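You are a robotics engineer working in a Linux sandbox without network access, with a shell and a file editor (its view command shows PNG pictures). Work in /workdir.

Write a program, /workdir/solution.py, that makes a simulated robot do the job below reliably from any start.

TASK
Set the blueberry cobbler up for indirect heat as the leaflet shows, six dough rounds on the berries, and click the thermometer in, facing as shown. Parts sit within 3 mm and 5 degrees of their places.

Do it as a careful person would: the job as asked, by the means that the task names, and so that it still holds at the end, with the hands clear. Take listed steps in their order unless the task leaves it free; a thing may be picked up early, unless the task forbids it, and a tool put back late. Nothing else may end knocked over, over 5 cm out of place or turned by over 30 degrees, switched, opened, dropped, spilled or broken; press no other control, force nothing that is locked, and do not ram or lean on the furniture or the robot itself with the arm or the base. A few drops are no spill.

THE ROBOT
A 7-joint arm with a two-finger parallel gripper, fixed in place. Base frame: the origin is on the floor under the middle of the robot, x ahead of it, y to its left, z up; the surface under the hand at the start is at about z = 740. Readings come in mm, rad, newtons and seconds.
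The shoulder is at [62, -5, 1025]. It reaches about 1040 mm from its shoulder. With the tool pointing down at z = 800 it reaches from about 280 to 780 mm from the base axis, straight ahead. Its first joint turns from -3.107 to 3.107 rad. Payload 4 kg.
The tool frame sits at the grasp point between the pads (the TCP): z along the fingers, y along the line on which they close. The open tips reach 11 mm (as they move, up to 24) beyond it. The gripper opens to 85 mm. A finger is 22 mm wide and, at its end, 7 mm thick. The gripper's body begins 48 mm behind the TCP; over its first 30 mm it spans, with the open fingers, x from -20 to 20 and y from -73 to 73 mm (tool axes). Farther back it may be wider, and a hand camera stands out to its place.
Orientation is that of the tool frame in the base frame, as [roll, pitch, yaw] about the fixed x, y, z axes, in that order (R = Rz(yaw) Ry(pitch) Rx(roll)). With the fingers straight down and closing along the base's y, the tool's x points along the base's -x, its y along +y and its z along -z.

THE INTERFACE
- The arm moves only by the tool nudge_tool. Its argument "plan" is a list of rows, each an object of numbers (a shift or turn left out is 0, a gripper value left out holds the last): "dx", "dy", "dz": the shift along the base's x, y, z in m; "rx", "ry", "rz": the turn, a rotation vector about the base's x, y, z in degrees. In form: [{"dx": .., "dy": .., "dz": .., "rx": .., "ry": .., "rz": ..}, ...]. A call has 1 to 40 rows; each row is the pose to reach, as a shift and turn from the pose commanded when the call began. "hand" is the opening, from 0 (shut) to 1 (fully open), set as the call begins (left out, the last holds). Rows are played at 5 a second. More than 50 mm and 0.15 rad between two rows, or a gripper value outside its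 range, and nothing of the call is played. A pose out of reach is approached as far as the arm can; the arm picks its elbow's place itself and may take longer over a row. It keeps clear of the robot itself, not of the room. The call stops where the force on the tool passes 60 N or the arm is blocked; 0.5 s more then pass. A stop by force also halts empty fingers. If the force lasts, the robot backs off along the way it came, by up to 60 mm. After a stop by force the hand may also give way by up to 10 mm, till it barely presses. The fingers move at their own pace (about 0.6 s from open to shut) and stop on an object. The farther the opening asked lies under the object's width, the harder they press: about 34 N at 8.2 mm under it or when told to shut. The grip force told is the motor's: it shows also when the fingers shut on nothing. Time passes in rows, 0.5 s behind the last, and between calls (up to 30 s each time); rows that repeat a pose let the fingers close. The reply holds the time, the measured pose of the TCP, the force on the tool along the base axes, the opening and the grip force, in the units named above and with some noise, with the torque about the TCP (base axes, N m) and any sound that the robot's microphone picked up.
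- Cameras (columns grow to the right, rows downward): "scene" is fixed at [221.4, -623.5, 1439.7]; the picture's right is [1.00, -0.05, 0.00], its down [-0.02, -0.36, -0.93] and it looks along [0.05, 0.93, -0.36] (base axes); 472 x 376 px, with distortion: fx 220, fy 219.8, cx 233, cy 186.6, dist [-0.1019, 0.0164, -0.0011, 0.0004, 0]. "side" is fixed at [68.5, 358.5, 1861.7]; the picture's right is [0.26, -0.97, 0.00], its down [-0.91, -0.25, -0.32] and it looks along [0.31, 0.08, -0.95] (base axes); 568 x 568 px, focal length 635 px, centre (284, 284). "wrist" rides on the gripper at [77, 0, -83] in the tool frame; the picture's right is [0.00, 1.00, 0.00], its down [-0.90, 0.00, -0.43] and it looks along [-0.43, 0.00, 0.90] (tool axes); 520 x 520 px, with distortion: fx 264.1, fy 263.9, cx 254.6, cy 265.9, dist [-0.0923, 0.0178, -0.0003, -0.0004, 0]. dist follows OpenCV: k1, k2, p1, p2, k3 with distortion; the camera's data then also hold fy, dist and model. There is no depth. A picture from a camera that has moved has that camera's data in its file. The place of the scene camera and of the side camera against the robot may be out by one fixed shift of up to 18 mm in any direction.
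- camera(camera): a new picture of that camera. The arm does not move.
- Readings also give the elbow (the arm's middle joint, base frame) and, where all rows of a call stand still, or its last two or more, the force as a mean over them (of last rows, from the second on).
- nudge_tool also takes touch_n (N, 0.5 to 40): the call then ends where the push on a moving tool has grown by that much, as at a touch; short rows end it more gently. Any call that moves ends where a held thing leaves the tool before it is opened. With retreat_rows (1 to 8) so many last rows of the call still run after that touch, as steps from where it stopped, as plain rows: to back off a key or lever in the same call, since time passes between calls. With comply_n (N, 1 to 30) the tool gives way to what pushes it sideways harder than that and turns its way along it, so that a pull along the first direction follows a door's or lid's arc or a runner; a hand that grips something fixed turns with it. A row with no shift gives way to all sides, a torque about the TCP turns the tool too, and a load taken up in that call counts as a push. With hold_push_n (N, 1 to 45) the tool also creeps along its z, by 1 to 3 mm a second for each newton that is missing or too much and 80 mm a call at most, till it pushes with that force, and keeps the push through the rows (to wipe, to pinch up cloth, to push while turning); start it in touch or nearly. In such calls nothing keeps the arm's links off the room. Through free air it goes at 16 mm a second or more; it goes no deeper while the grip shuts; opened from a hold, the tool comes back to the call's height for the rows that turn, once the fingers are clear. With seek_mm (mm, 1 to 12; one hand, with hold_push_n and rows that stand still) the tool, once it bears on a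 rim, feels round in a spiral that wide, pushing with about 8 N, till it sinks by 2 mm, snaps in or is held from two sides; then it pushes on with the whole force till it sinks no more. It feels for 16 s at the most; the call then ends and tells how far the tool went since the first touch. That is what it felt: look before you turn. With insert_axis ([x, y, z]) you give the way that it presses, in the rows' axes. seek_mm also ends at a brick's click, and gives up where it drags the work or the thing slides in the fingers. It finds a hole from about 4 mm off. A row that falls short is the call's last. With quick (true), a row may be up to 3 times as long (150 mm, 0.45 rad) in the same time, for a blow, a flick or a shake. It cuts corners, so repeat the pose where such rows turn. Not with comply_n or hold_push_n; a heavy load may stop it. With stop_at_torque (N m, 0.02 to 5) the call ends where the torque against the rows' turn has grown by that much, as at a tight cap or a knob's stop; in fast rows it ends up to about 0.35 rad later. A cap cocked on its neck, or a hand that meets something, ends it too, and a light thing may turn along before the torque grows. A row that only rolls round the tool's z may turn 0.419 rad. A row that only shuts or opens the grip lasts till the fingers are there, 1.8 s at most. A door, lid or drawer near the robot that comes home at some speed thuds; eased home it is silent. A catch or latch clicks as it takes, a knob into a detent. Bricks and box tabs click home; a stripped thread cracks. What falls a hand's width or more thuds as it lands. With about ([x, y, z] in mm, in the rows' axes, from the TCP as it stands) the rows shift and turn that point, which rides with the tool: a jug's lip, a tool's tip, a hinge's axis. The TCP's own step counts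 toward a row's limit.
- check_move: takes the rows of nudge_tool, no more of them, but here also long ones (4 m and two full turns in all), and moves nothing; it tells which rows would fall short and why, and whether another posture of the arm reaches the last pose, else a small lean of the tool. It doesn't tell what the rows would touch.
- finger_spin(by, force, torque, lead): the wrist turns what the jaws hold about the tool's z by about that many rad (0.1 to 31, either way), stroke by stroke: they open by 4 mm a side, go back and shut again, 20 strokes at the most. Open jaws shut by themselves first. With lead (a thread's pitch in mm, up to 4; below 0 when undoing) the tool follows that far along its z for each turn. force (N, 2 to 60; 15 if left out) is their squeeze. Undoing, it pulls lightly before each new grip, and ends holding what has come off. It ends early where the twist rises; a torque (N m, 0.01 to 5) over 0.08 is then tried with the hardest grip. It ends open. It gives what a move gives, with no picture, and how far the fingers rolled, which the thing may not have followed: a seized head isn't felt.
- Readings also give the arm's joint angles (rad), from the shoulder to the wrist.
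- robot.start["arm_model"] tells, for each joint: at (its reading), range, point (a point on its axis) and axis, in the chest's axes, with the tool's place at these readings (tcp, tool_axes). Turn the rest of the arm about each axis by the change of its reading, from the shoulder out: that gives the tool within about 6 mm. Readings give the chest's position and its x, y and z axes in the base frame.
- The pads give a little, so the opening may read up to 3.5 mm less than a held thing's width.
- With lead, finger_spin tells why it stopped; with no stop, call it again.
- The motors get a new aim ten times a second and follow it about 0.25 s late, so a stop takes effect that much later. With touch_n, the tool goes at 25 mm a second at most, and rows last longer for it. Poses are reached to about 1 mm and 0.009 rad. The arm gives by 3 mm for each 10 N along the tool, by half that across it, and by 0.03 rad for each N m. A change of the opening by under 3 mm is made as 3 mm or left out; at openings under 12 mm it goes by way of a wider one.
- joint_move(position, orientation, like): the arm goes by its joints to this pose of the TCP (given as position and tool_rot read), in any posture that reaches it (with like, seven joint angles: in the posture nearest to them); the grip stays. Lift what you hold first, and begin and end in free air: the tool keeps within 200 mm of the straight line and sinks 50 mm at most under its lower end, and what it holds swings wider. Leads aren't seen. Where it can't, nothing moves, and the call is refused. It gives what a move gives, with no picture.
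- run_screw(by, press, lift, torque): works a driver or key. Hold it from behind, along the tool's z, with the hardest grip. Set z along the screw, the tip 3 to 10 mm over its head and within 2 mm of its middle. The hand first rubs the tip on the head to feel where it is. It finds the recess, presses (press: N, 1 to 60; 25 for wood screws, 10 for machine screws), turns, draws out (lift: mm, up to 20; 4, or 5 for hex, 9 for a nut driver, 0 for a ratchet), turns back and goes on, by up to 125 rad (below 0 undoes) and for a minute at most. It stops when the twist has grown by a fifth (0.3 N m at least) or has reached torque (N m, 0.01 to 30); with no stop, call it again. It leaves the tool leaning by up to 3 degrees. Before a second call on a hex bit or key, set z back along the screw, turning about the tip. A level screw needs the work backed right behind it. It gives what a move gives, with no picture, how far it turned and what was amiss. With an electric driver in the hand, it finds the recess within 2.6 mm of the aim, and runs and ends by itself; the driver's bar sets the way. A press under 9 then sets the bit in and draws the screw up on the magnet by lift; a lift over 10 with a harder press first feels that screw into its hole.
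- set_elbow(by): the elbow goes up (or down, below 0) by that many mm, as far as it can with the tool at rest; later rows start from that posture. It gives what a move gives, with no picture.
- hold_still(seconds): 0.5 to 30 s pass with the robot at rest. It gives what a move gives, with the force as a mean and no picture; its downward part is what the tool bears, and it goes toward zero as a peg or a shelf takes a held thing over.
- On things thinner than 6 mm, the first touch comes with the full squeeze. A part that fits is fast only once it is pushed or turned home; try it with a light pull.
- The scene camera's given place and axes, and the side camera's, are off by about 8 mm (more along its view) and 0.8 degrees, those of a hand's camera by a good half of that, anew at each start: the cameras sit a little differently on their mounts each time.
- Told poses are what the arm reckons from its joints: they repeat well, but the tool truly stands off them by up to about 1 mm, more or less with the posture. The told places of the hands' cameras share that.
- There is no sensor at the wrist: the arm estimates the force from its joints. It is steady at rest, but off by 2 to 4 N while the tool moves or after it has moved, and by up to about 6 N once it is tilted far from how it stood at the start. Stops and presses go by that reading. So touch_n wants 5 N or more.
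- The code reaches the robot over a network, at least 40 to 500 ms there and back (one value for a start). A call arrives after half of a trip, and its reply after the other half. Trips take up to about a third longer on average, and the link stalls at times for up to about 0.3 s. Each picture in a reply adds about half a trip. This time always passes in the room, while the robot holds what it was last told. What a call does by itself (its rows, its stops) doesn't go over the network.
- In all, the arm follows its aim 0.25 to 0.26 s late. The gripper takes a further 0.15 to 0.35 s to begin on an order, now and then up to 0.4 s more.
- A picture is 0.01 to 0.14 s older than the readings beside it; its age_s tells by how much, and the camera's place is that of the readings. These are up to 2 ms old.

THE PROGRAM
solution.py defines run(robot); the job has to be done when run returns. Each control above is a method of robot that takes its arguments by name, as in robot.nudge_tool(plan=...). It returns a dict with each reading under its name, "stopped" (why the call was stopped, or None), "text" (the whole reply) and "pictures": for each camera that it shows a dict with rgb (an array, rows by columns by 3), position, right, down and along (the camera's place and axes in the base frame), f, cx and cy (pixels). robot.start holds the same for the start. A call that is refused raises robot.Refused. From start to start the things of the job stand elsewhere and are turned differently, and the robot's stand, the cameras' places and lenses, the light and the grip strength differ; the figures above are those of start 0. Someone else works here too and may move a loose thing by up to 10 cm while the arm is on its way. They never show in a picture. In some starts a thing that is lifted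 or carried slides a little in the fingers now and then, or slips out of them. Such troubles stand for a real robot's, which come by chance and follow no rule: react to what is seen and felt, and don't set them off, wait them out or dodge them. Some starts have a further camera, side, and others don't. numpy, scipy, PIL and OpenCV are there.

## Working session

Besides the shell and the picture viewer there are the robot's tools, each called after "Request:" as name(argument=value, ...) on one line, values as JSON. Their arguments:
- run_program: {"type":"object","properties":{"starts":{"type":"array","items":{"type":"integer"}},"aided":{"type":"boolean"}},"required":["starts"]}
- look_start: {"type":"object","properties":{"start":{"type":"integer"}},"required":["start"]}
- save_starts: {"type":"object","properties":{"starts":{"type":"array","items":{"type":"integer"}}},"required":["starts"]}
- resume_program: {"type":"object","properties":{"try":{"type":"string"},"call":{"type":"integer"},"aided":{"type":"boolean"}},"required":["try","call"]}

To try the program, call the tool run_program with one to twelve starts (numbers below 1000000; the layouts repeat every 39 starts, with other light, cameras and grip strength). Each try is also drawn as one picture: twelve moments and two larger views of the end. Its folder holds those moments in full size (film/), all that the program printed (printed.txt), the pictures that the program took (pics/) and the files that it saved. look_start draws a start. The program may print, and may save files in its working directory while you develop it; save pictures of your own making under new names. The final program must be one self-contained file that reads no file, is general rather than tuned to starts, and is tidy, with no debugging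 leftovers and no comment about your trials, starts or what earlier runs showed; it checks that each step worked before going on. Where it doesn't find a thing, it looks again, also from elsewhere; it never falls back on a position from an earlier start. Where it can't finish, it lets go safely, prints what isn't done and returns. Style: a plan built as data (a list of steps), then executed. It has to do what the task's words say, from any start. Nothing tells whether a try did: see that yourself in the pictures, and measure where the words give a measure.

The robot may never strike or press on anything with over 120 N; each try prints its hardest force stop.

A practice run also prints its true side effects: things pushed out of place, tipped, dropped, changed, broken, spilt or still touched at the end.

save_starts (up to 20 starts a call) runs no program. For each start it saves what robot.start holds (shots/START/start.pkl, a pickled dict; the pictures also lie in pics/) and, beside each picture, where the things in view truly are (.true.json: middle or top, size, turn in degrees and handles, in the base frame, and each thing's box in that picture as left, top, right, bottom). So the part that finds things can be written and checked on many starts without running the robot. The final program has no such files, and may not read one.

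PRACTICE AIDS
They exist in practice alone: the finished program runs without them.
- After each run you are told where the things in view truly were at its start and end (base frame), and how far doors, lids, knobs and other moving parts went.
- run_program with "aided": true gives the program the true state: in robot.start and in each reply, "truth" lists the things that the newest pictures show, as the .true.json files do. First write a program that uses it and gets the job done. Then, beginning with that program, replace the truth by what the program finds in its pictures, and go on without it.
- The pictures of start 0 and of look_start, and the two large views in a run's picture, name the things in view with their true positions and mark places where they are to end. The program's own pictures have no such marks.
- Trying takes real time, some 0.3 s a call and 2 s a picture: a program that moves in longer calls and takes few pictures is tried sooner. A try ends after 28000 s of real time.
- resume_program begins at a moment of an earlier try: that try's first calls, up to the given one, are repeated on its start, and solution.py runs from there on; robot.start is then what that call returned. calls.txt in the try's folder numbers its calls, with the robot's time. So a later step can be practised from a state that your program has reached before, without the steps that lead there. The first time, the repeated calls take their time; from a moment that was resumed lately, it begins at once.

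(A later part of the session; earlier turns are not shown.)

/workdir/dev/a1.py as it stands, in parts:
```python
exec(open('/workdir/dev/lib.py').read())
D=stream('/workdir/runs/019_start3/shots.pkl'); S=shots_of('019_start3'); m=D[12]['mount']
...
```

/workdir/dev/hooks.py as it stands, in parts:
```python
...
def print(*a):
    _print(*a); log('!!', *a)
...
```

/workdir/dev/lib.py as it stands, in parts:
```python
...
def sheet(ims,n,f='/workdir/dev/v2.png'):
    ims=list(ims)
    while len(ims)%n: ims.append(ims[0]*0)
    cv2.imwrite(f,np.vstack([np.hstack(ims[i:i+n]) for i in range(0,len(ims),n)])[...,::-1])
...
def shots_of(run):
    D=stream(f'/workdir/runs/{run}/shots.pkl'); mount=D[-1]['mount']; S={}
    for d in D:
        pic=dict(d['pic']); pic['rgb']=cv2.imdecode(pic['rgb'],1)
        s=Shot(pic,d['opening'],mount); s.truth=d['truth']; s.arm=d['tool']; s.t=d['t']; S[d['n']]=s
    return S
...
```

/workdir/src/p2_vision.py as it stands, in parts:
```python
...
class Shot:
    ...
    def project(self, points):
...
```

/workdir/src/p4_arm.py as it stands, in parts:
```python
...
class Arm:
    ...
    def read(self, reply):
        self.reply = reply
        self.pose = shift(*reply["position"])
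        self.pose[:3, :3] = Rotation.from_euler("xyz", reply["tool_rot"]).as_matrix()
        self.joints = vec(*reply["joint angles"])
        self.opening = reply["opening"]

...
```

```bash
cd /workdir && cat src/p2_vision.py
```

```text
# ---------------------------------------------------------------------------------------------------- pictures

def warmth(rgb):
    return 250 * (rgb[..., :1] - rgb[..., 2:]) / (rgb.sum(-1, keepdims=True) + 40)


CUES = {
    "dark": lambda rgb: -rgb.mean(-1, keepdims=True),
    "bright": lambda rgb: rgb[..., :2].mean(-1, keepdims=True),
    "steel": lambda rgb: 2 * rgb[..., 2:],
    "dough": lambda rgb: rgb @ np.float32([[-.8], [2.1], [-.9]]),
    "warm": warmth,
    "blue": lambda rgb: -warmth(rgb),
    "any": lambda rgb: rgb / 3 ** .5,
}


def sample(image, pixels):
    """The picture's values at any array of pixel places; channels make the last axis."""
    flat = pixels.reshape(-1, pixels.shape[-2], 2).astype(np.float32)
    values = cv2.remap(image, flat, None, cv2.INTER_LINEAR, borderMode=cv2.BORDER_REPLICATE)
    return values.reshape(*pixels.shape[:-1], -1)


class Shot:
    """A picture of the wrist camera. `mount` is how the camera truly sits, against its told pose."""

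    def __init__(self, picture, opening, mount):
        self.rgb = np.asarray(picture["rgb"], np.float32)
        self.focal = vec(picture["f"], picture.get("fy", picture["f"]))
        self.centre = vec(picture["cx"], picture["cy"])
        self.distortion = vec(*picture.get("dist", np.zeros(5)))
        self.told = shift(*picture["position"])
        self.told[:3, :3] = Rotation.from_matrix(np.c_[picture["right"], picture["down"], picture["along"]]).as_matrix()
        self.tool = self.told @ inverse(CAMERA)
        self.opening = opening
        self.slopes = {}
        self.seat(mount)

    def seat(self, mount):
        """Takes on the camera's mount (None while unknown) and masks the hand out."""
        self.pose = self.told if mount is None else self.told @ mount
        self.eye = place(self.pose)
        self.free = np.zeros(self.rgb.shape[:2], np.uint8)
        self.free[5:-5, 5:-5] = 1
        rim = 56 if mount is None else 9
        blocks = [[(x, y, z) for x in (-24, 24) for y in (-40, 40) for z in (-48, -70)]]
        sections = finger_sections(self.opening)[:-1]
        for side in (-1, 1):
            for pair in zip(sections, sections[1:]):
                blocks.append([(x * half, side * y, z) for z, half, *ys in pair for y in ys for x in (-1, 1)])
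        for block in blocks:
            hull = cv2.convexHull(self.project(apply(self.tool, block)).astype(np.int32))
            cv2.fillConvexPoly(self.free, hull, 0)
            cv2.polylines(self.free, [hull], True, 0, rim)

    def project(self, points):
        c = (points - self.eye) @ self.pose[:3, :3]
        x, y = (c[..., i] / np.maximum(c[..., 2], 1) for i in (0, 1))
        k1, k2, p1, p2, k3 = self.distortion
        r2 = np.minimum(x * x + y * y, 4)
        g = 1 + r2 * (k1 + r2 * (k2 + r2 * k3))
        return self.centre + self.focal * np.stack([x * g + 2 * p1 * x * y + p2 * (r2 + 2 * x * x),
                                                    y * g + 2 * p2 * x * y + p1 * (r2 + 2 * y * y)], -1)

    def rays(self, pixels):
        """The lines of sight through pixels, in the camera's axes."""
        flat = ((pixels - self.centre) / self.focal).reshape(-1, 1, 2)
        ideal = cv2.undistortPointsIter(flat, np.eye(3), self.distortion, None, None, (3, 30, 1e-9))[:, 0]
        return unit(np.c_[ideal, np.ones(len(ideal))])

    def shows(self, pixels):
        column, row = (np.clip(pixels[..., i], 0, self.free.shape[1 - i] - 1).astype(int) for i in (0, 1))
        return self.free[row, column] > 0

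    def colours(self, points):
        """The colours of those of the points that are in view."""
        pixels = self.project(points)
        return sample(self.rgb, pixels)[self.shows(pixels)]

    def slope(self, cue, pixels, normals):
        """How steeply the cue falls along `normals`; for "any", how steeply the colour changes."""
        if cue not in self.slopes:
            image = cv2.GaussianBlur(CUES[cue](self.rgb), (0, 0), .6)
            self.slopes[cue] = [cv2.Sobel(image, cv2.CV_32F, *order, scale=-1 / 8) for order in ((1, 0), (0, 1))]
        fall = sum(sample(self.slopes[cue][i], pixels) * normals[:, None, i, None] for i in (0, 1))
        return np.linalg.norm(fall, axis=-1) if cue == "any" else fall[..., 0]


# ---------------------------------------------------------------------------------------------------- shapes

# Points along a part's edges, each with the edge's direction and the way outwards, in which the `cue` falls. A `rib`
# of that half-width falls on both sides. The edge is only seen where the line of sight, outwards over upwards, has
# a slope within `view`.
Edges = namedtuple("Edges", "points along outward cue rib view")
Shape = namedtuple("Shape", "name edges size symmetry")
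ALWAYS, FROM_INSIDE = (-np.inf, np.inf), (-np.inf, 0)


def line(a, b, cue, rib=0., view=ALWAYS, spacing=6.):
    a, b = vec(*a), vec(*b)
    count = max(2, int(np.linalg.norm(b - a) / spacing))
    along = np.tile(unit(b - a), (count, 1))
    points = a + (b - a) * ((np.arange(count) + .5) / count)[:, None]
    return Edges(points, along, unit(np.cross(along, UP)), cue, rib, view)


def arc(centre, radius, cue, rib=0., view=ALWAYS, span=(0, 360), spacing=2.):
    count = max(2, int(np.radians(span[1] - span[0]) * radius / spacing))
    angle = np.radians(span[0] + (span[1] - span[0]) * (np.arange(count) + .5) / count)
    outward = np.c_[np.cos(angle), np.sin(angle), 0 * angle]
    return Edges(vec(*centre) + radius * outward, np.cross(UP, outward), outward, cue, rib, view)


def join(*pieces):
    return Edges(*(np.vstack([piece[i] for piece in pieces]) for i in range(3)), *pieces[0][3:])


def outline(a, b, z, corner, *style):
    """A rectangle of half-sizes a and b with round corners."""
    pieces = []
    for k, (x, y) in enumerate([(a, b), (b, a)] * 2):
        quarter = turn("z", 90 * k)
        pieces.append(line(*apply(quarter, [(x, corner - y, z), (x, y - corner, z)]), *style, spacing=4.))
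        if corner:
            middle = apply(quarter, (x - corner, y - corner, z))
            pieces.append(arc(middle, corner, *style, span=(90 * k, 90 * k + 90), spacing=4.))
    return join(*pieces)


GRATE_TOP, SOCKET_TOP = 18., 34.
SOCKET_PLACE = vec(130.5, -78, SOCKET_TOP)
GRATE = Shape("grate", [
    outline(145.7, 95.9, 16.6, 0, "dark", 0, FROM_INSIDE),
    join(*[line((x, -62, 17.6), (x, 62, 17.6), "steel", 4.5, spacing=12.) for x in np.arange(-6, 7) * 20.1]),
], (146, 96, 26), 180)
SOCKET = Shape("socket", [arc((0, 0, 0), 10.3, "any", spacing=1.5), arc((0, 0, -2.2), 3.3, "dark", spacing=.8)],
               (11, 11, 0), 0)
SHIELD = Shape("heat shield", [
    outline(112.2, 77.2, 19.6, 9, "warm", 0, FROM_INSIDE),
    outline(113.5, 78.5, 19.8, 10, "bright", 1.1),
], (115, 80, 20), 180)
TRIVET = Shape("trivet", [
    outline(107, 72, 25.2, 0, "any", 1.4),
    join(*[line((x, -66, 28.2), (x, 66, 28.2), "any", 1.3, spacing=8.) for x in np.arange(-4, 5) * 22]),
], (110, 75, 30), 180)
DISH = Shape("dish", [
    outline(91, 62.7, 48.7, 21, "blue", 2.6),
    join(*[line((x, -14, 46), (x, 14, 46), "blue", 4., spacing=4.) for x in (-121, 121)],
         *[line((97 * s, y, 46), (110 * s, y, 46), "blue", 4., spacing=4.) for s in (-1, 1) for y in (-24, 24)]),
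], (127, 65, 52), 180)
ROUND = Shape("dough round", [
    arc((0, 0, 19.8), 20.75, "dough", 0, (-np.inf, -.2)),
    arc((0, 0, 12), 22.3, "dough", 0, (-.2, .12)),
    arc((0, 0, 2.8), 21.15, "dough", 0, (.12, np.inf)),
    arc((0, 0, 20.1), 19.6, "bright", 0, (.15, np.inf)),
], (22, 22, 20), 0)
ROUND_FROM_AFAR = ROUND._replace(edges=[arc((0, 0, 19.5), 21, "dough")])
DIAL = Shape("dial", [arc((0, 0, 7), 21.3, "any")], (23, 23, 7), 0)
STEM = [line((25, 0, 0), (34, 0, 0), "any", 3.8, spacing=.7), line((42, 0, 0), (51, 0, 0), "any", 2.8, spacing=.7),
        join(*[line((38, 4.5 * s, 1), (38, 7.5 * s, 1), "any", 2.3, spacing=.5) for s in (-1, 1)])]
THERMOMETER = Shape("thermometer", DIAL.edges + STEM, (54, 23, 7), 360)
COLLAR = [join(*[line(*[(x, 8 * side * np.sin(b), 8 * np.cos(b)) for b in (a, a + .2)], "any")
                 for side in (-1, 1) for a in np.arange(*span, .2)]) for x, span in ((39.5, (.4, 1.3)), (34.5, (1.9, 2.6)))]
TIP = join(*[line((52.5, 2.5 * side, 0), (55.3, .3 * side, 0), "any", spacing=.4) for side in (-1, 1)])
HELD_THERMOMETER = THERMOMETER._replace(edges=[arc((0, 0, 7), 21, "any", spacing=4.), *STEM[:2], *COLLAR, TIP])
BOARD = Shape("board", [outline(115, 65, 7.5, 0, "warm")], (115, 65, 8), 180)
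BLOCK = Shape("block", [outline(30, 30, 22, 0, "any"), arc((0, 0, 22), 4, "dark", spacing=1.5)], (30, 30, 22), 90)
SHEET = [(-210, 0, 0), (210, 0, 0), (210, 135, 265), (-210, 135, 265)]
LEAFLET = Shape("leaflet", [line(SHEET[i], SHEET[(i + 1) % 4], "steel", spacing=12.) for i in range(4)],
                (210, 30, 265), 360)
LEAFLET_FOOT = LEAFLET._replace(edges=LEAFLET.edges[:1])


# ---------------------------------------------------------------------------------------------------- finding things

# `support` is the share of the edge in view that the pictures bear out, `doubt` the worst error to expect of the place.
Sighting = namedtuple("Sighting", "pose support doubt")
Match = namedtuple("Match", "shot points normals found weight")

FLAT = vec(30, 30, .01, .01, .01, 15)
LOOSE = vec(30, 30, 10, 15, 15, 15)
NO_SPIN = vec(1, 1, 1, 1, 1, .001)


def hidden(eye, points, blockers):
    """Which of the points lie behind the top of one of the blockers, given as (pose, size)."""
    behind = np.zeros(len(points), bool)
    for pose, (a, b, top) in blockers:
        start, ends = apply(inverse(pose), eye), apply(inverse(pose), points)
        share = (top - start[2]) / np.minimum(ends[:, 2] - start[2], -1e-6)
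        cross = start + (ends - start) * share[:, None]
        behind |= (share < 1) & (abs(cross[:, 0]) < a + 2) & (abs(cross[:, 1]) < b + 2)
    return behind


def match_edges(shot, edges, pose, reach, blockers=()):
    """Looks for each edge point in the picture, up to `reach` pixels to either side of where it should be."""
    points, along, outward = apply(pose, edges.points), edges.along @ pose[:3, :3].T, edges.outward @ pose[:3, :3].T
    pixels = shot.project(points)
    way = unit(shot.project(points + along) - pixels)
    normals = np.c_[way[:, 1], -way[:, 0]]
    normals *= np.where(((shot.project(points + outward) - pixels) * normals).sum(1) < 0, -1, 1)[:, None]
    across = unit(np.cross(along, points - shot.eye))
    half = abs(((shot.project(points + edges.rib * across) - pixels) * normals).sum(1))[:, None]
    seen = shot.shows(pixels + normals * (half + 1)) & shot.shows(pixels - normals * (half + 1))
    seen &= ~hidden(shot.eye, points, blockers)
    sight = shot.eye - points
    slant = (sight * outward).sum(1) / np.maximum(sight @ pose[:3, 2], 1e-6)
    seen &= (edges.view[0] < slant) & (slant < edges.view[1])
    if not seen.any():
        return None
    pixels, normals, half = pixels[seen], normals[seen], half[seen]
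    steps = np.arange(-reach - .5, reach + .6, .5)
    strength = shot.slope(edges.cue, pixels[:, None] + normals[:, None] * (steps + half)[..., None], normals)
    if edges.rib:
        other = shot.slope(edges.cue, pixels[:, None] + normals[:, None] * (steps - half)[..., None], -normals)
        strength = (np.sqrt(np.maximum(strength, 0) + 1) + np.sqrt(np.maximum(other, 0) + 1)) ** 2 / 4 - 1
    peaks = (strength[:, 1:-1] >= strength[:, :-2]) & (strength[:, 1:-1] > strength[:, 2:])
    best = np.argmax(peaks * strength[:, 1:-1] / (1 + (steps[1:-1] / reach) ** 2), 1)
    rows = np.arange(len(best))
    left, top, right = (strength[rows, best + k] for k in range(3))
    offset = steps[best + 1] + np.clip(.25 * (left - right) / np.minimum(left - 2 * top + right, -1e-6), -.5, .5)
    weight = peaks[rows, best] * np.clip((top - 1.5) / 3, 0, 1)
    return Match(shot, edges.points[seen], normals, (pixels * normals).sum(1) + offset, weight)


def misses(matches, pose):
    return np.concatenate([(m.shot.project(apply(pose, m.points)) * m.normals).sum(1) - m.found for m in matches])


def fit(shape, shots, guess, freedom=FLAT, reach=6., blockers=(), pivot=None):
    """Moves a shape from `guess` onto its edges in the pictures. `freedom` tells how far it may be off: three shifts
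    and three turns, in its own frame or that of the `pivot`."""
    pivot = guess if pivot is None else pivot
    rest = inverse(pivot) @ guess
    step = np.zeros(6)
    while True:
        pose = pivot @ twist(step) @ rest
        matches = [match_edges(shot, edges, pose, reach, blockers) for shot in shots for edges in shape.edges]
        matches = [m for m in matches if m is not None]
        if not matches:
            return Sighting(guess, 0., np.inf)
        weight = np.concatenate([m.weight for m in matches])
        miss = misses(matches, pose)
        slopes = np.stack([misses(matches, pivot @ twist(step + .05 * e) @ rest) - miss for e in np.eye(6)], 1) / .05
        change = np.zeros(6)
        for _ in range(4):
            trust = weight / (1 + ((miss + slopes @ change) / (reach / 3.5)) ** 2) ** 2
            normal = slopes.T * trust @ slopes + np.diag(freedom ** -2.)
            change = -np.linalg.solve(normal, slopes.T @ (trust * miss) + step / freedom ** 2)
        step += change
        if reach <= 2:
            support = np.mean(weight * (abs(miss + slopes @ change) < 1))
            doubt = np.sqrt(np.linalg.eigvalsh(np.linalg.inv(normal)[:3, :3]).max())
            return Sighting(pivot @ twist(step) @ rest, support, doubt)
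        reach *= .8


def plan_view(shots, cue, centre, extent, cell):
    """The direction of the cue's edges, as complex numbers, on a level grid about `centre`."""
    ticks = np.arange(-extent, extent, cell)
    grid = centre + np.stack([*np.meshgrid(ticks, ticks), np.zeros((len(ticks),) * 2)], -1)
    total, weights = 0, 1e-9
    for shot in shots:
        pixels = shot.project(grid)
        image = cv2.GaussianBlur(sample(cv2.GaussianBlur(CUES[cue](shot.rgb), (0, 0), .6), pixels), (0, 0), .6)
        fall = -(cv2.Sobel(image, cv2.CV_32F, 1, 0) + 1j * cv2.Sobel(image, cv2.CV_32F, 0, 1)) / 8
        if cue == "any":
            fall = (fall ** 2).sum(-1)
        sharpness = (shot.eye[2] - centre[2]) * 300 ** 2 / np.linalg.norm(grid - shot.eye, axis=-1) ** 3
        weight = shot.shows(pixels) * sharpness ** 2
        total = total + weight * fall / (abs(fall) + (16 if cue == "any" else 4))
        weights = weights + weight
    return total / weights


def search(shape, shots, centre, radius, count, taken=()):
    """The likeliest level poses of a shape whose origin lies within `radius` of `centre`, at its height, and not in
    one of the `taken` places, given as (pose, size)."""
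    cell = 3. if max(shape.size) > 80 else 2.
    extent = radius + np.hypot(*shape.size[:2]) + 10
    top = centre + UP * shape.edges[0].points[0, 2]
    views = {cue: plan_view(shots, cue, top, extent, cell) for cue in {edges.cue for edges in shape.edges}}
    side = len(next(iter(views.values())))
    size = (fft.next_fast_len(side),) * 2
    spectra = {cue: fft.fft2(view.astype(np.complex64), size) for cue, view in views.items()}
    best, angles = np.full((side, side), -1.), np.zeros((side, side))
    for angle in np.arange(0, max(shape.symmetry, 1), 1.2 * np.degrees(cell / np.hypot(*shape.size[:2])) * 1.5):
        product = 0
        for edges in shape.edges:
            spin = np.exp(1j * np.radians(angle))
            points, outward = (spin * (v[:, 0] + 1j * v[:, 1]) for v in (edges.points, edges.outward))
            template = np.zeros(size, np.complex64)
            for way in (outward, -outward) if edges.rib else (outward,):
                cells = (points + edges.rib * way) / cell
                index = np.round(cells.imag).astype(int), np.round(cells.real).astype(int)
                np.add.at(template, index, (way ** 2 if edges.cue == "any" else way) / (2 if edges.rib else 1))
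            product = product + spectra[edges.cue] * np.conj(fft.fft2(template))
        score = fft.ifft2(product).real[:side, :side]
        angles[score > best] = angle
        best = np.maximum(best, score)
    x, y = np.meshgrid(*[np.arange(side) * cell - extent] * 2)
    best[np.hypot(x, y) > radius] = -1
    for pose, size in taken:
        local = apply(inverse(pose), centre + np.stack([x, y, 0 * x], -1))
        best[(abs(local[..., :2]) < vec(*size[:2]) + min(shape.size[:2]) / 2).all(-1)] = -1
    poses = []
    for _ in range(count):
        at = np.unravel_index(best.argmax(), best.shape)
        if best[at] <= 0:
            break
        poses.append(shift(*centre + (x[at], y[at], 0)) @ turn("z", angles[at]))
        best[np.hypot(x - x[at], y - y[at]) < 15] = -1
    return poses


def best_shots(shots, shape, pose, count):
    """The shots that show a shape at this pose largest and most complete."""
    points = apply(pose, shape.edges[0].points)

    def worth(shot):
        sight = shot.eye - place(pose)
        return shot.shows(shot.project(points)).mean() ** 3 * sight[2] / np.linalg.norm(sight) ** 3
    return sorted(shots, key=worth, reverse=True)[:count]


def best_fit(shape, shots, guesses, *how):
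    return max((fit(shape, shots, guess, *how) for guess in guesses), key=lambda sighting: sighting.support,
               default=Sighting(None, 0., np.inf))


def top_colours(shot, pose, height, radius):
    rings = [arc((0, 0, height), radius * share, "any", spacing=1.).points for share in (.25, .5, .75, 1)]
    return shot.colours(apply(pose, np.vstack(rings)))


def is_dough(shot, pose):
    colours = top_colours(shot, pose, 20, 12)
    if not len(colours):
        return False
    red, green, blue = np.median(colours, 0)
    return green - blue > .05 * green and red - green < .6 * (green - blue)


def shows_print(shot, pose):
    """Whether the thermometer's side that the pose calls its top is the printed one rather than the plain back."""
    grey = top_colours(shot, pose, 7, 16).mean(1)
    return np.percentile(abs(np.diff(grey)), 93) > .08 * np.median(grey)


def plain_discs(shot, radius, height):
    """Poses that a plain disc at about this height would have, if it were one of the smooth ovals in the picture."""
    image = cv2.GaussianBlur(shot.rgb, (0, 0), .8)
    rough = np.linalg.norm([cv2.Sobel(image, cv2.CV_32F, *order, scale=1 / 8) for order in ((1, 0), (0, 1))], axis=(0, 3))
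    poses = []
    for limit in (2.5, 5):
        smooth = cv2.morphologyEx(np.uint8(rough < limit) * shot.free, cv2.MORPH_OPEN, np.ones((3, 3), np.uint8))
        for contour in cv2.findContours(smooth, cv2.RETR_LIST, cv2.CHAIN_APPROX_NONE)[0]:
            if not 40 < len(contour) < 400:
                continue
            rays = shot.rays(contour[:, 0].astype(float)) @ shot.pose[:3, :3].T
            sight = unit(rays.mean(0))
            far = (height - shot.eye[2]) / sight[2]
            if not 0 < far < 600:
                continue
            u = unit(np.cross(sight, (1, 0, 0)))
            v = np.cross(sight, u)
            flat = far * rays / (rays @ sight)[:, None] @ np.c_[u, v]
            (x, y), axes, angle = cv2.fitEllipse(flat.astype(np.float32))
            aligned = np.exp(-1j * np.radians(angle)) * (flat - (x, y)) @ (1, 1j)
            ragged = np.std(2 * np.hypot(aligned.real / axes[0], aligned.imag / axes[1]))
            minor, major = vec(*axes) + 4 * far / shot.focal[0]
            if ragged > .08 or abs(major / 2 / radius - 1) > .15:
                continue
            aside = (u * np.cos(np.radians(angle)) + v * np.sin(np.radians(angle))) * np.sqrt(major ** 2 - minor ** 2)
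            poses += [shift(*shot.eye + far * sight + x * u + y * v)
                      @ turn(np.cross(UP, normal), np.degrees(np.arccos(normal[2])))
                      for normal in (unit(side * aside - minor * sight) for side in (-1, 1)) if normal[2] > .6]
    return poses


def aim_stem(shots, dial):
    """Turns a lying thermometer about its dial to where the stem shows best, and tells how well it shows."""
    poses = np.array([dial @ turn("z", a) @ turn("y", b) for a in range(0, 360, 3) for b in (-8, 0, 8)])
    if tilt(dial) > 22:
        poses = poses[poses[:, 2, 0] > .85 * np.sin(np.radians(tilt(dial)))]
    total = 0
    for shot in shots:
        contrasts = []
        for edges in STEM:
            points = edges.points @ poses[:, :3, :3].transpose(0, 2, 1) + poses[:, None, :3, 3]
            along = edges.along @ poses[:, :3, :3].transpose(0, 2, 1)
            aside = unit(np.cross(along, points - shot.eye)) * (edges.rib + 2.2)
            middle, left, right = (sample(shot.rgb, shot.project(points + k * aside)) for k in (0, 1, -1))
            ridge = np.maximum(((middle - left) * (middle - right)).sum(-1), 0) ** .5
            contrast = np.minimum(3 * ridge / ((middle + left + right).mean(-1) + 1), .6)
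            contrasts.append((contrast * shot.shows(shot.project(points))).mean(1))
        total = total + np.mean(np.sqrt(contrasts), 0) ** 2 / len(shots)
    return poses[total.argmax()], total.max()


def fit_thermometer(shots, guess):
    """Fits a lying thermometer: the dial first, then the stem."""
    dial = fit(DIAL, shots, guess, vec(10, 10, 5, 5, 5, .01), 5.)
    pose, stem = aim_stem(shots, dial.pose)
    whole = fit(THERMOMETER, shots, pose, vec(10, 10, 5, 2, 2, 5), 3.)
    return whole._replace(support=(dial.support + whole.support) / 2 * min(stem / .25, 1))
```

```bash
cd /workdir && sed -n 140,226p runs/022_start3/log.txt | grep -v "seek\|way \|elbow" | cut -c1-190; cat runs/022_start3/printed.txt | tail -30
```

```text
== the front left dough round t 350.60
  #54 top dough round [ 583.8 -181.2  745.6] tilt 13.9 err [-2.1 -0.4 -0.7] yaw 0.0 truetilt 20
  grip dough round lean 0 (0.00 0.82)
  near 0.40 (0.69 0.99)
  #55 near dough round [ 583.4 -180.9  745.7] tilt 17.4 err [-2.1 -0.5 -0.8] yaw 0.0 truetilt 20
    nudge 368.80 stopped in row 3: the held thing left the tool; th ()  (0.73 0.00) (0.70 0.60 1.80) 39.70 0.50
  shut 39.70 1.00 (0.70 0.50 1.80) [ 0.8 -0.6  0.1]
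  lost 39.10 0.10
!! Trouble with the front left dough round: the dough round isn't in the fingers.
  #59 top dough round [ 583.2 -187.   746.8] tilt 25.0 err [-2.  -0.9 -0.1] yaw 0.0 truetilt 20
  grip dough round lean 0 (0.00 0.93)
  near 0.43 (1.17 0.29)
  #60 near dough round [ 583.6 -187.   746.6] tilt 25.0 err [-1.7 -0.9 -0.3] yaw 0.0 truetilt 20
    nudge 397.50 stopped in row 3: the held thing left the tool; th ()  (0.51 0.06) (1.70 -0.30 1.70) 38.90 0.90
  shut 38.90 0.50 (1.70 -0.40 1.80) [-0.7 -0.1  0. ]
  lost 38.90 0.50
!! Trouble with the front left dough round: the dough round isn't in the fingers.
  #62 top dough round [ 582.9 -184.1  743.3] tilt 10.0 err [-1.  -1.4 -2.9] yaw 0.0 truetilt 19
  grip dough round lean 0 (0.00 0.83)
  near 0.75 (2.75 4.38)
  #63 near dough round [ 582.4 -184.   743.5] tilt 9.3 err [-1.5 -1.4 -2.6] yaw 0.0 truetilt 19
    nudge 417.60 stopped in row 3: the held thing left the tool; th ()  (0.62 0.00) (1.20 0.20 -0.20) 39.10 0.90
  shut 39.10 1.70 (1.30 0.30 0.00) [ 0.4 -0.1 -0.8]
  lowered [ 0.   0.5 -0.3] 1.80
  #64 down 0.46 1.34 err [-1.3  0.4 -2.8] yaw 0.0 truetilt 12
  grate 0.89 (0.10 0.04)
  #65 sits dough round (-56 -28) 0.52 miss 2.40 [ 0.  -2.4] err [-0.4  1.1  1.2] yaw 0.0 truetilt 2
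  #67 top dough round [ 518.4 -425.6  823.2] tilt 8.8 err [-2.3  0.3 -1.9] yaw 0.0 truetilt 2
  grip dough round lean 45 (0.45 1.79)
  near 0.87 (4.96 0.62)
  #68 near dough round [ 518.1 -425.5  823. ] tilt 9.1 err [-2.6  0.3 -2.1] yaw 0.0 truetilt 2
  shut 37.70 2.40 (0.60 0.50 1.90) [0.3 0.1 0.2]
  lowered [-0.2 -0.5 -1.1] 1.40
  #69 down 0.37 -0.31 err [-1.3 -0.9 -0.8] yaw 0.0 truetilt 9
  grate 0.89 (0.06 0.03)
  #70 sits dough round (-56 -28) 0.54 miss 1.51 [ 0.8 -1.3] err [ 0.4 -0.8  1.2] yaw 0.0 truetilt 2
== the front right dough round t 480.40
  #72 top dough round [ 387.3 -185.   749. ] tilt 0.0 err [-1.7 -0.   1. ] yaw 0.0 truetilt 0
  grip dough round lean 0 (0.00 0.68)
  near 0.84 (0.63 0.96)
  #73 near dough round [ 387.5 -185.1  749. ] tilt 0.0 err [-1.5 -0.1  1. ] yaw 0.0 truetilt 0
    nudge 497.80 stopped in row 3: the held thing left the tool; th ()  (0.22 0.11) (-0.60 -1.30 1.90) 39.10 1.10
  shut 39.70 1.80 (-0.80 -1.20 1.80) [ 0.4 -0.1 -0.1]
  lowered [-0.1 -1.  -0.5] 0.20
  #74 down 0.47 -1.54 err [-1.   1.3  1.2] yaw 0.0 truetilt 0
  grate 0.93 (0.28 0.03)
  #75 sits dough round (56 -28) 0.87 miss 2.05 [-0.3 -2. ] err [-1.3 -0.1  1.2] yaw 0.0 truetilt 0
== the back middle dough round t 516.90
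  #77 top dough round [ 480.1 -210.3  749. ] tilt 0.0 err [-0.9 -0.3  1. ] yaw 0.0 truetilt 0
  grip dough round lean 0 (0.00 0.10)
  near 0.88 (1.44 1.62)
  #78 near dough round [ 480.2 -210.4  749. ] tilt 0.0 err [-0.8 -0.4  1. ] yaw 0.0 truetilt 0
  shut 39.10 2.70 (0.50 -1.00 2.60) [-0.2 -0.4  0.7]
  lowered [ 0.2  0.5 -0.6] 0.90
  #79 down 0.43 -0.67 err [-0.9  0.4  1.2] yaw 0.0 truetilt 0
  grate 0.91 (0.26 0.09)
  #80 sits dough round (0 28) 0.84 miss 2.36 [-1.3 -2. ] err [-1.3  0.5  1.2] yaw 0.0 truetilt 0
  #82 top dough round [ 461.9 -476.2  826.2] tilt 0.0 err [-1.1  0.8  1.2] yaw 0.0 truetilt 0
  grip dough round lean 0 (0.00 0.10)
  near 0.91 (1.92 2.04)
  #83 near dough round [ 462.  -476.5  826.2] tilt 0.0 err [-1.   0.5  1.2] yaw 0.0 truetilt 0
    nudge 566.50 stopped in row 3: the held thing left the tool; th ()  (0.54 0.16) (1.40 1.20 1.70) 39.70 1.10
  shut 39.70 1.30 (1.40 1.20 1.70) [-0.2 -0.7 -0.6]
  lowered [-0.2 -0.2 -0.4] 1.50
  #84 down 0.47 -0.72 err [0.1 0.2 1.2] yaw 0.0 truetilt 0
  grate 0.90 (0.50 0.05)
  #85 sits dough round (0 28) 0.87 miss 1.23 [-0.9 -0.8] err [-0.9 -0.9  1.2] yaw 0.0 truetilt 0
Trouble with the front left dough round: the dough round isn't in the fingers.
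Trouble with the front left dough round: the dough round isn't in the fingers.
Trouble with the thermometer clicked in, facing the front: the thermometer doesn't click in.
Done.
```

```bash
cd /workdir && cat > dev/t26.py <<'E'
exec(open('/workdir/dev/lib.py').read())
run=sys.argv[1]; name=sys.argv[2]; ns=[int(a) for a in sys.argv[3:]]
S=shots_of(run); ims=[]
for n in ns:
    s=S[n]; L=[t for t in s.truth if name in t['name']]
    if not L: continue
    t=L[0]; c=np.array(t['centre']); u=s.project(c); r=abs(s.project(c+s.pose[:3,0]*42)-u).max()
    M=np.float32([[160/r,0,160-u[0]*160/r],[0,160/r,160-u[1]*160/r]])
    im=cv2.warpAffine(s.rgb.astype('u1'),M,(320,320),flags=cv2.INTER_CUBIC)
    cv2.putText(im,f"{n} {t['tilt']} {np.round(t['size'])}",(3,14),0,.5,(255,0,255),1); ims.append(im)
    print(n,{k:v for k,v in t.items() if k in('name','centre','size','tilt')})
sheet(ims,4)
E
python3 - <<'E'
exec(open('/workdir/dev/lib.py').read())
S=shots_of('022_start3'); print([ (t['name'],t['centre']) for t in S[54].truth if 'round' in t['name']])
E
```

```text
[('dough round', [588.0, -182.0, 756.0]), ('dough round', [481.0, -210.0, 758.0]), ('dough round', [389.0, -185.0, 758.0]), ('dough round', [469.0, -420.0, 835.0]), ('dough round', [468.0, -293.0, 758.0]), ('dough round', [401.0, -280.0, 758.0])]
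```

```bash
cd /workdir && cat > dev/t26.py <<'E'
exec(open('/workdir/dev/lib.py').read())
run=sys.argv[1]; idx=int(sys.argv[2]); ns=[int(a) for a in sys.argv[3:]]
S=shots_of(run); ims=[]; last=None
for n in ns:
    s=S[n]; L=[t for t in s.truth if 'round' in t['name']]
    if not L: continue
    t=L[idx]; c=np.array(t['centre']); u=s.project(c); r=abs(s.project(c+s.pose[:3,0]*42)-u).max()
    M=np.float32([[160/r,0,160-u[0]*160/r],[0,160/r,160-u[1]*160/r]])
    im=cv2.warpAffine(s.rgb.astype('u1'),M,(320,320),flags=cv2.INTER_CUBIC)
    cv2.putText(im,f"{n} {t['tilt']} {np.round(t['size'])}",(3,14),0,.5,(255,0,255),1); ims.append(im)
    print(n,{k:v for k,v in t.items() if k in('centre','size','tilt')})
sheet(ims,4)
E
python3 dev/t26.py 022_start3 0 54 55 57 59 60 62 63 64 65 67 68 70
```

```text
54 {'centre': [588.0, -182.0, 756.0], 'size': [44.0, 44.0, 20.0], 'tilt': 20}
55 {'centre': [588.0, -182.0, 756.0], 'size': [44.0, 44.0, 20.0], 'tilt': 20}
57 {'centre': [586.0, -182.0, 756.0], 'size': [44.0, 44.0, 20.0], 'tilt': 20}
59 {'centre': [586.0, -182.0, 756.0], 'size': [44.0, 44.0, 20.0], 'tilt': 20}
60 {'centre': [586.0, -182.0, 756.0], 'size': [44.0, 44.0, 20.0], 'tilt': 20}
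62 {'centre': [584.0, -181.0, 756.0], 'size': [44.0, 44.0, 20.0], 'tilt': 19}
63 {'centre': [584.0, -181.0, 756.0], 'size': [44.0, 44.0, 20.0], 'tilt': 19}
64 {'centre': [523.0, -423.0, 839.0], 'size': [44.0, 44.0, 20.0], 'tilt': 12}
65 {'centre': [522.0, -425.0, 835.0], 'size': [44.0, 44.0, 20.0], 'tilt': 2}
67 {'centre': [522.0, -425.0, 835.0], 'size': [44.0, 44.0, 20.0], 'tilt': 2}
68 {'centre': [522.0, -425.0, 835.0], 'size': [44.0, 44.0, 20.0], 'tilt': 2}
70 {'centre': [522.0, -422.0, 835.0], 'size': [44.0, 44.0, 20.0], 'tilt': 2}
```

View /workdir/dev/v2.png

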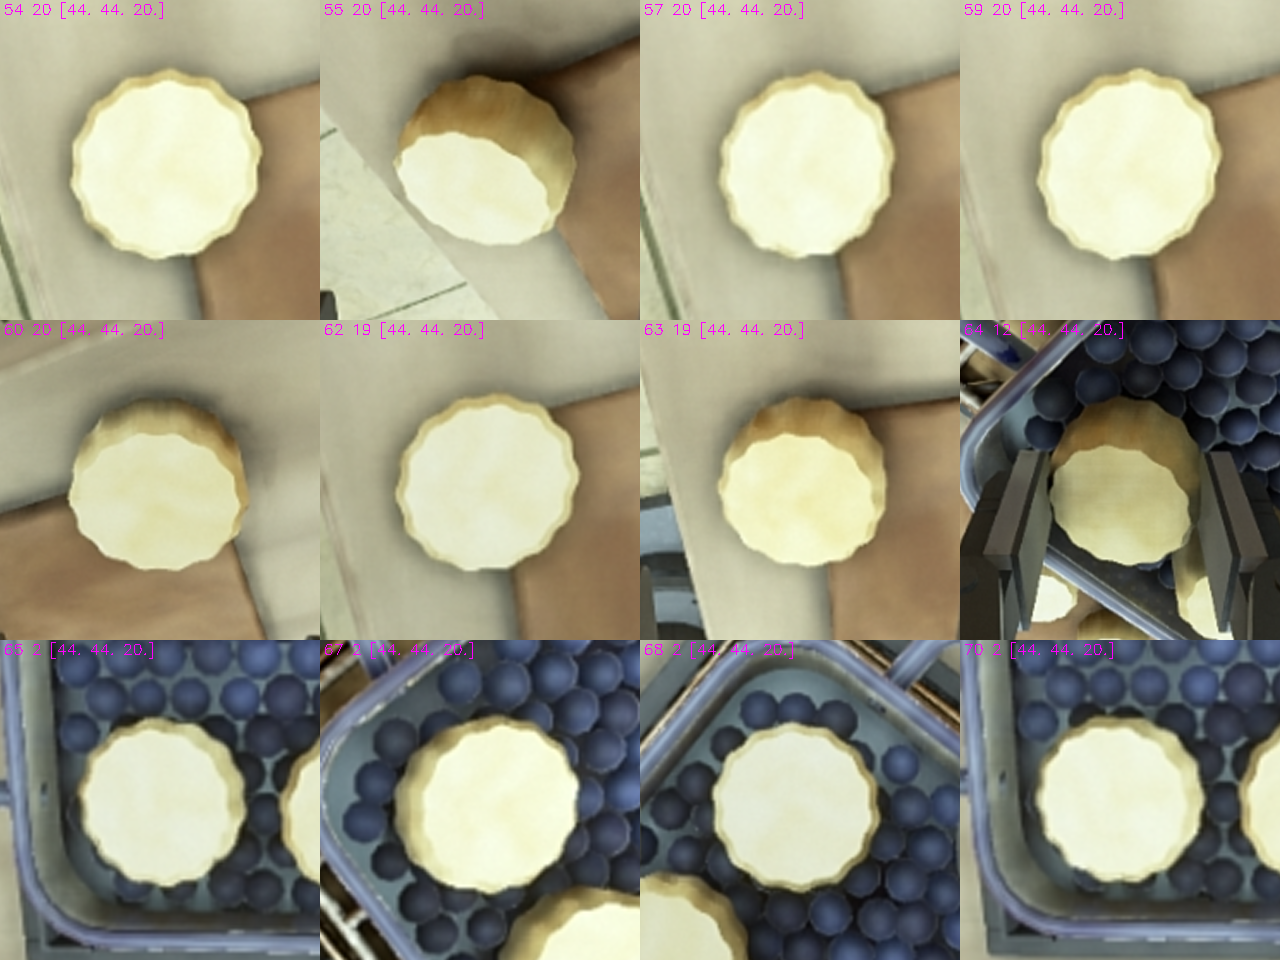

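```bash
cd /workdir && grep -n "==" runs/022_start35/log.txt | head -20; awk '/== the front middle/,/== the front right/' runs/022_start35/log.txt | grep -v "seek\|way \|elbow" | cut -c1-170; awk '/== the last look/,0' runs/022_start35/log.txt | grep -v "seek\|way \|elbow" | cut -c1-170
python3 - <<'E'
exec(open('/workdir/dev/lib.py').read())
S=shots_of('022_start35')
for n in (52,56,57,60,63,110): print(n,[ (t['centre']) for t in S[n].truth if 'round' in t['name']])
E
```

```text
1:== finding the grate and the parts t 0.00
30:== freeing the parts to be lifted t 43.40
31:== the heat shield on the grate t 43.40
62:== the trivet in the shield t 124.40
76:== the dish on the trivet t 156.40
154:== the front middle dough round t 342.20
178:== the front left dough round t 400.50
191:== the front right dough round t 446.80
204:== the back middle dough round t 484.80
218:== the back left dough round t 519.40
232:== the back right dough round t 557.20
247:== the thermometer clicked in, facing the front t 595.00
303:== the last look over the cobbler t 764.00
323:== None t 812.40
== the front middle dough round t 342.20
  #55 top dough round [324.8 836.9 739.5] tilt 0.0 err [-0.2 -0.1 -0.5] yaw 0.0 truetilt 0
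  grip dough round lean 35 (0.35 0.25)
  near 0.74 (3.99 0.31)
  #56 near dough round [324.7 837.  739.5] tilt 0.0 err [-0.3 -0.  -0.5] yaw 0.0 truetilt 0
  shut 39.30 3.30 (1.40 -0.90 1.30) [-0.3 -0.1  0.7]
    nudge 360.80 stopped in row 6: the held thing left the tool; th ()  (0.30 0.29) (2.20 -0.80 -1.50) 38.40 0.00
  lost 38.40 0.00
!! Trouble with the front middle dough round: the dough round isn't in the fingers.
  #60 top dough round [328.8 839.4 737.4] tilt 7.7 err [ 0.4  0.6 -2.7] yaw 0.0 truetilt 0
  grip dough round lean 35 (0.35 0.50)
  near 0.73 (4.83 0.23)
  #61 near dough round [328.7 838.8 737.8] tilt 7.6 err [ 0.4  0.2 -2.3] yaw 0.0 truetilt 0
  shut 39.30 1.50 (1.80 -1.30 -0.20) [-0.4 -0.   0.4]
  lowered [-0.1 -0.3 -0.2] 0.50
  #62 down 0.49 -0.37 err [-0.1 -0.3 -2.3] yaw 0.0 truetilt 7
  grate 0.92 (0.22 0.02)
  #63 sits dough round (0 -28) 0.50 miss 1.04 [0.1 0.1] err [-0.3 -0.8 -0.3] yaw 0.0 truetilt 0
== the front left dough round t 400.50
  #65 top dough round [274.1 239.4 739.5] tilt 0.0 err [ 0.1  0.4 -0.5] yaw 0.0 truetilt 0
  grip dough round lean 0 (0.00 0.67)
  near 0.81 (0.62 0.47)
  #66 near dough round [274.  239.2 739.5] tilt 0.0 err [ 0.   0.2 -0.5] yaw 0.0 truetilt 0
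  shut 39.60 1.50 (1.00 -0.50 3.30) [-0.2 -0.1  0.7]
  lowered [-0.3  0.2 -0.7] 0.20
  #67 down 0.49 -1.01 err [-0.2 -0.1 -0.3] yaw 0.0 truetilt 0
  grate 0.92 (0.12 0.00)
  #68 sits dough round (-56 -28) 0.81 miss 1.10 [0.  0.1] err [-0.2  0.4 -0.3] yaw 0.0 truetilt 0
== the front right dough round t 446.80
== the last look over the cobbler t 764.00
  grate 0.91 (0.12 0.00)
  #110 sits dough round (0 -28) 0.62 miss 3.15 [1.2 1.9] err [ 0.7  1.  -0.3] yaw 0.0 truetilt 0
  #112 top dough round [521.7 408.3 823. ] tilt 5.8 err [ 0.2  0.5 -2.1] yaw 0.0 truetilt 0
  grip dough round lean 35 (0.35 1.67)
  near 0.60 (1.00 0.08)
  #113 near dough round [521.2 408.  824.7] tilt 0.0 err [ 0.2  1.  -0.3] yaw 0.0 truetilt 0
  grip dough round lean 35 (0.35 1.69)
    nudge 796.10 stopped in row 3: the held thing left the tool; th ()  (0.65 0.26) (1.10 1.10 1.90) 38.70 0.90
    nudge 796.80 stopped in row 1: the held thing left the tool; th ()  (0.00 0.06) (1.30 1.20 1.90) 38.70 0.90
  shut 38.70 0.80 (1.20 1.20 1.60) [-0.3  0.3  0.2]
  lowered [ 0.  -0.4 -0.7] 1.30
  #114 down 0.57 0.18 err [-0.1  0.4 -0.3] yaw 0.0 truetilt 0
  grate 0.92 (0.05 0.01)
  #115 sits dough round (0 -28) 0.54 miss 1.75 [1.3 0.8] err [ 0.7  1.9 -0.3] yaw 0.0 truetilt 0
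  #115 sits dough round (-56 -28) 0.74 miss 0.59 [ 0.1 -0.1] err [-0.3  0.3 -0.3] yaw 0.0 truetilt 0
== None t 812.40
!! Done.
52 [[317.0, 345.0, 758.0], [325.0, 837.0, 750.0], [242.0, 364.0, 758.0], [289.0, 591.0, 750.0], [330.0, 413.0, 758.0], [274.0, 239.0, 750.0]]
56 [[317.0, 345.0, 758.0], [325.0, 837.0, 750.0], [242.0, 364.0, 758.0], [289.0, 591.0, 750.0], [330.0, 413.0, 758.0], [274.0, 239.0, 750.0]]
57 [[317.0, 345.0, 758.0], [327.0, 839.0, 750.0], [242.0, 364.0, 758.0], [289.0, 591.0, 750.0], [330.0, 413.0, 758.0], [274.0, 239.0, 750.0]]
60 [[317.0, 345.0, 758.0], [327.0, 839.0, 750.0], [242.0, 364.0, 758.0], [289.0, 591.0, 750.0], [330.0, 413.0, 758.0], [274.0, 239.0, 750.0]]
63 [[317.0, 345.0, 758.0], [521.0, 407.0, 835.0], [242.0, 364.0, 758.0], [289.0, 591.0, 750.0], [330.0, 413.0, 758.0], [274.0, 239.0, 750.0]]
110 [[465.0, 411.0, 835.0], [521.0, 407.0, 835.0], [471.0, 467.0, 835.0], [527.0, 460.0, 835.0], [459.0, 355.0, 835.0], [515.0, 350.0, 835.0]]
```

```bash
cd /workdir && python3 dev/t26.py 022_start35 1 54 55 56 57 58 59 60 61 62 63 111 112 >/dev/null; grep -n -i "round\|broken" runs/022_start35/printed.txt | head
```

```text
5:Trouble with the front middle dough round: the dough round isn't in the fingers.
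```

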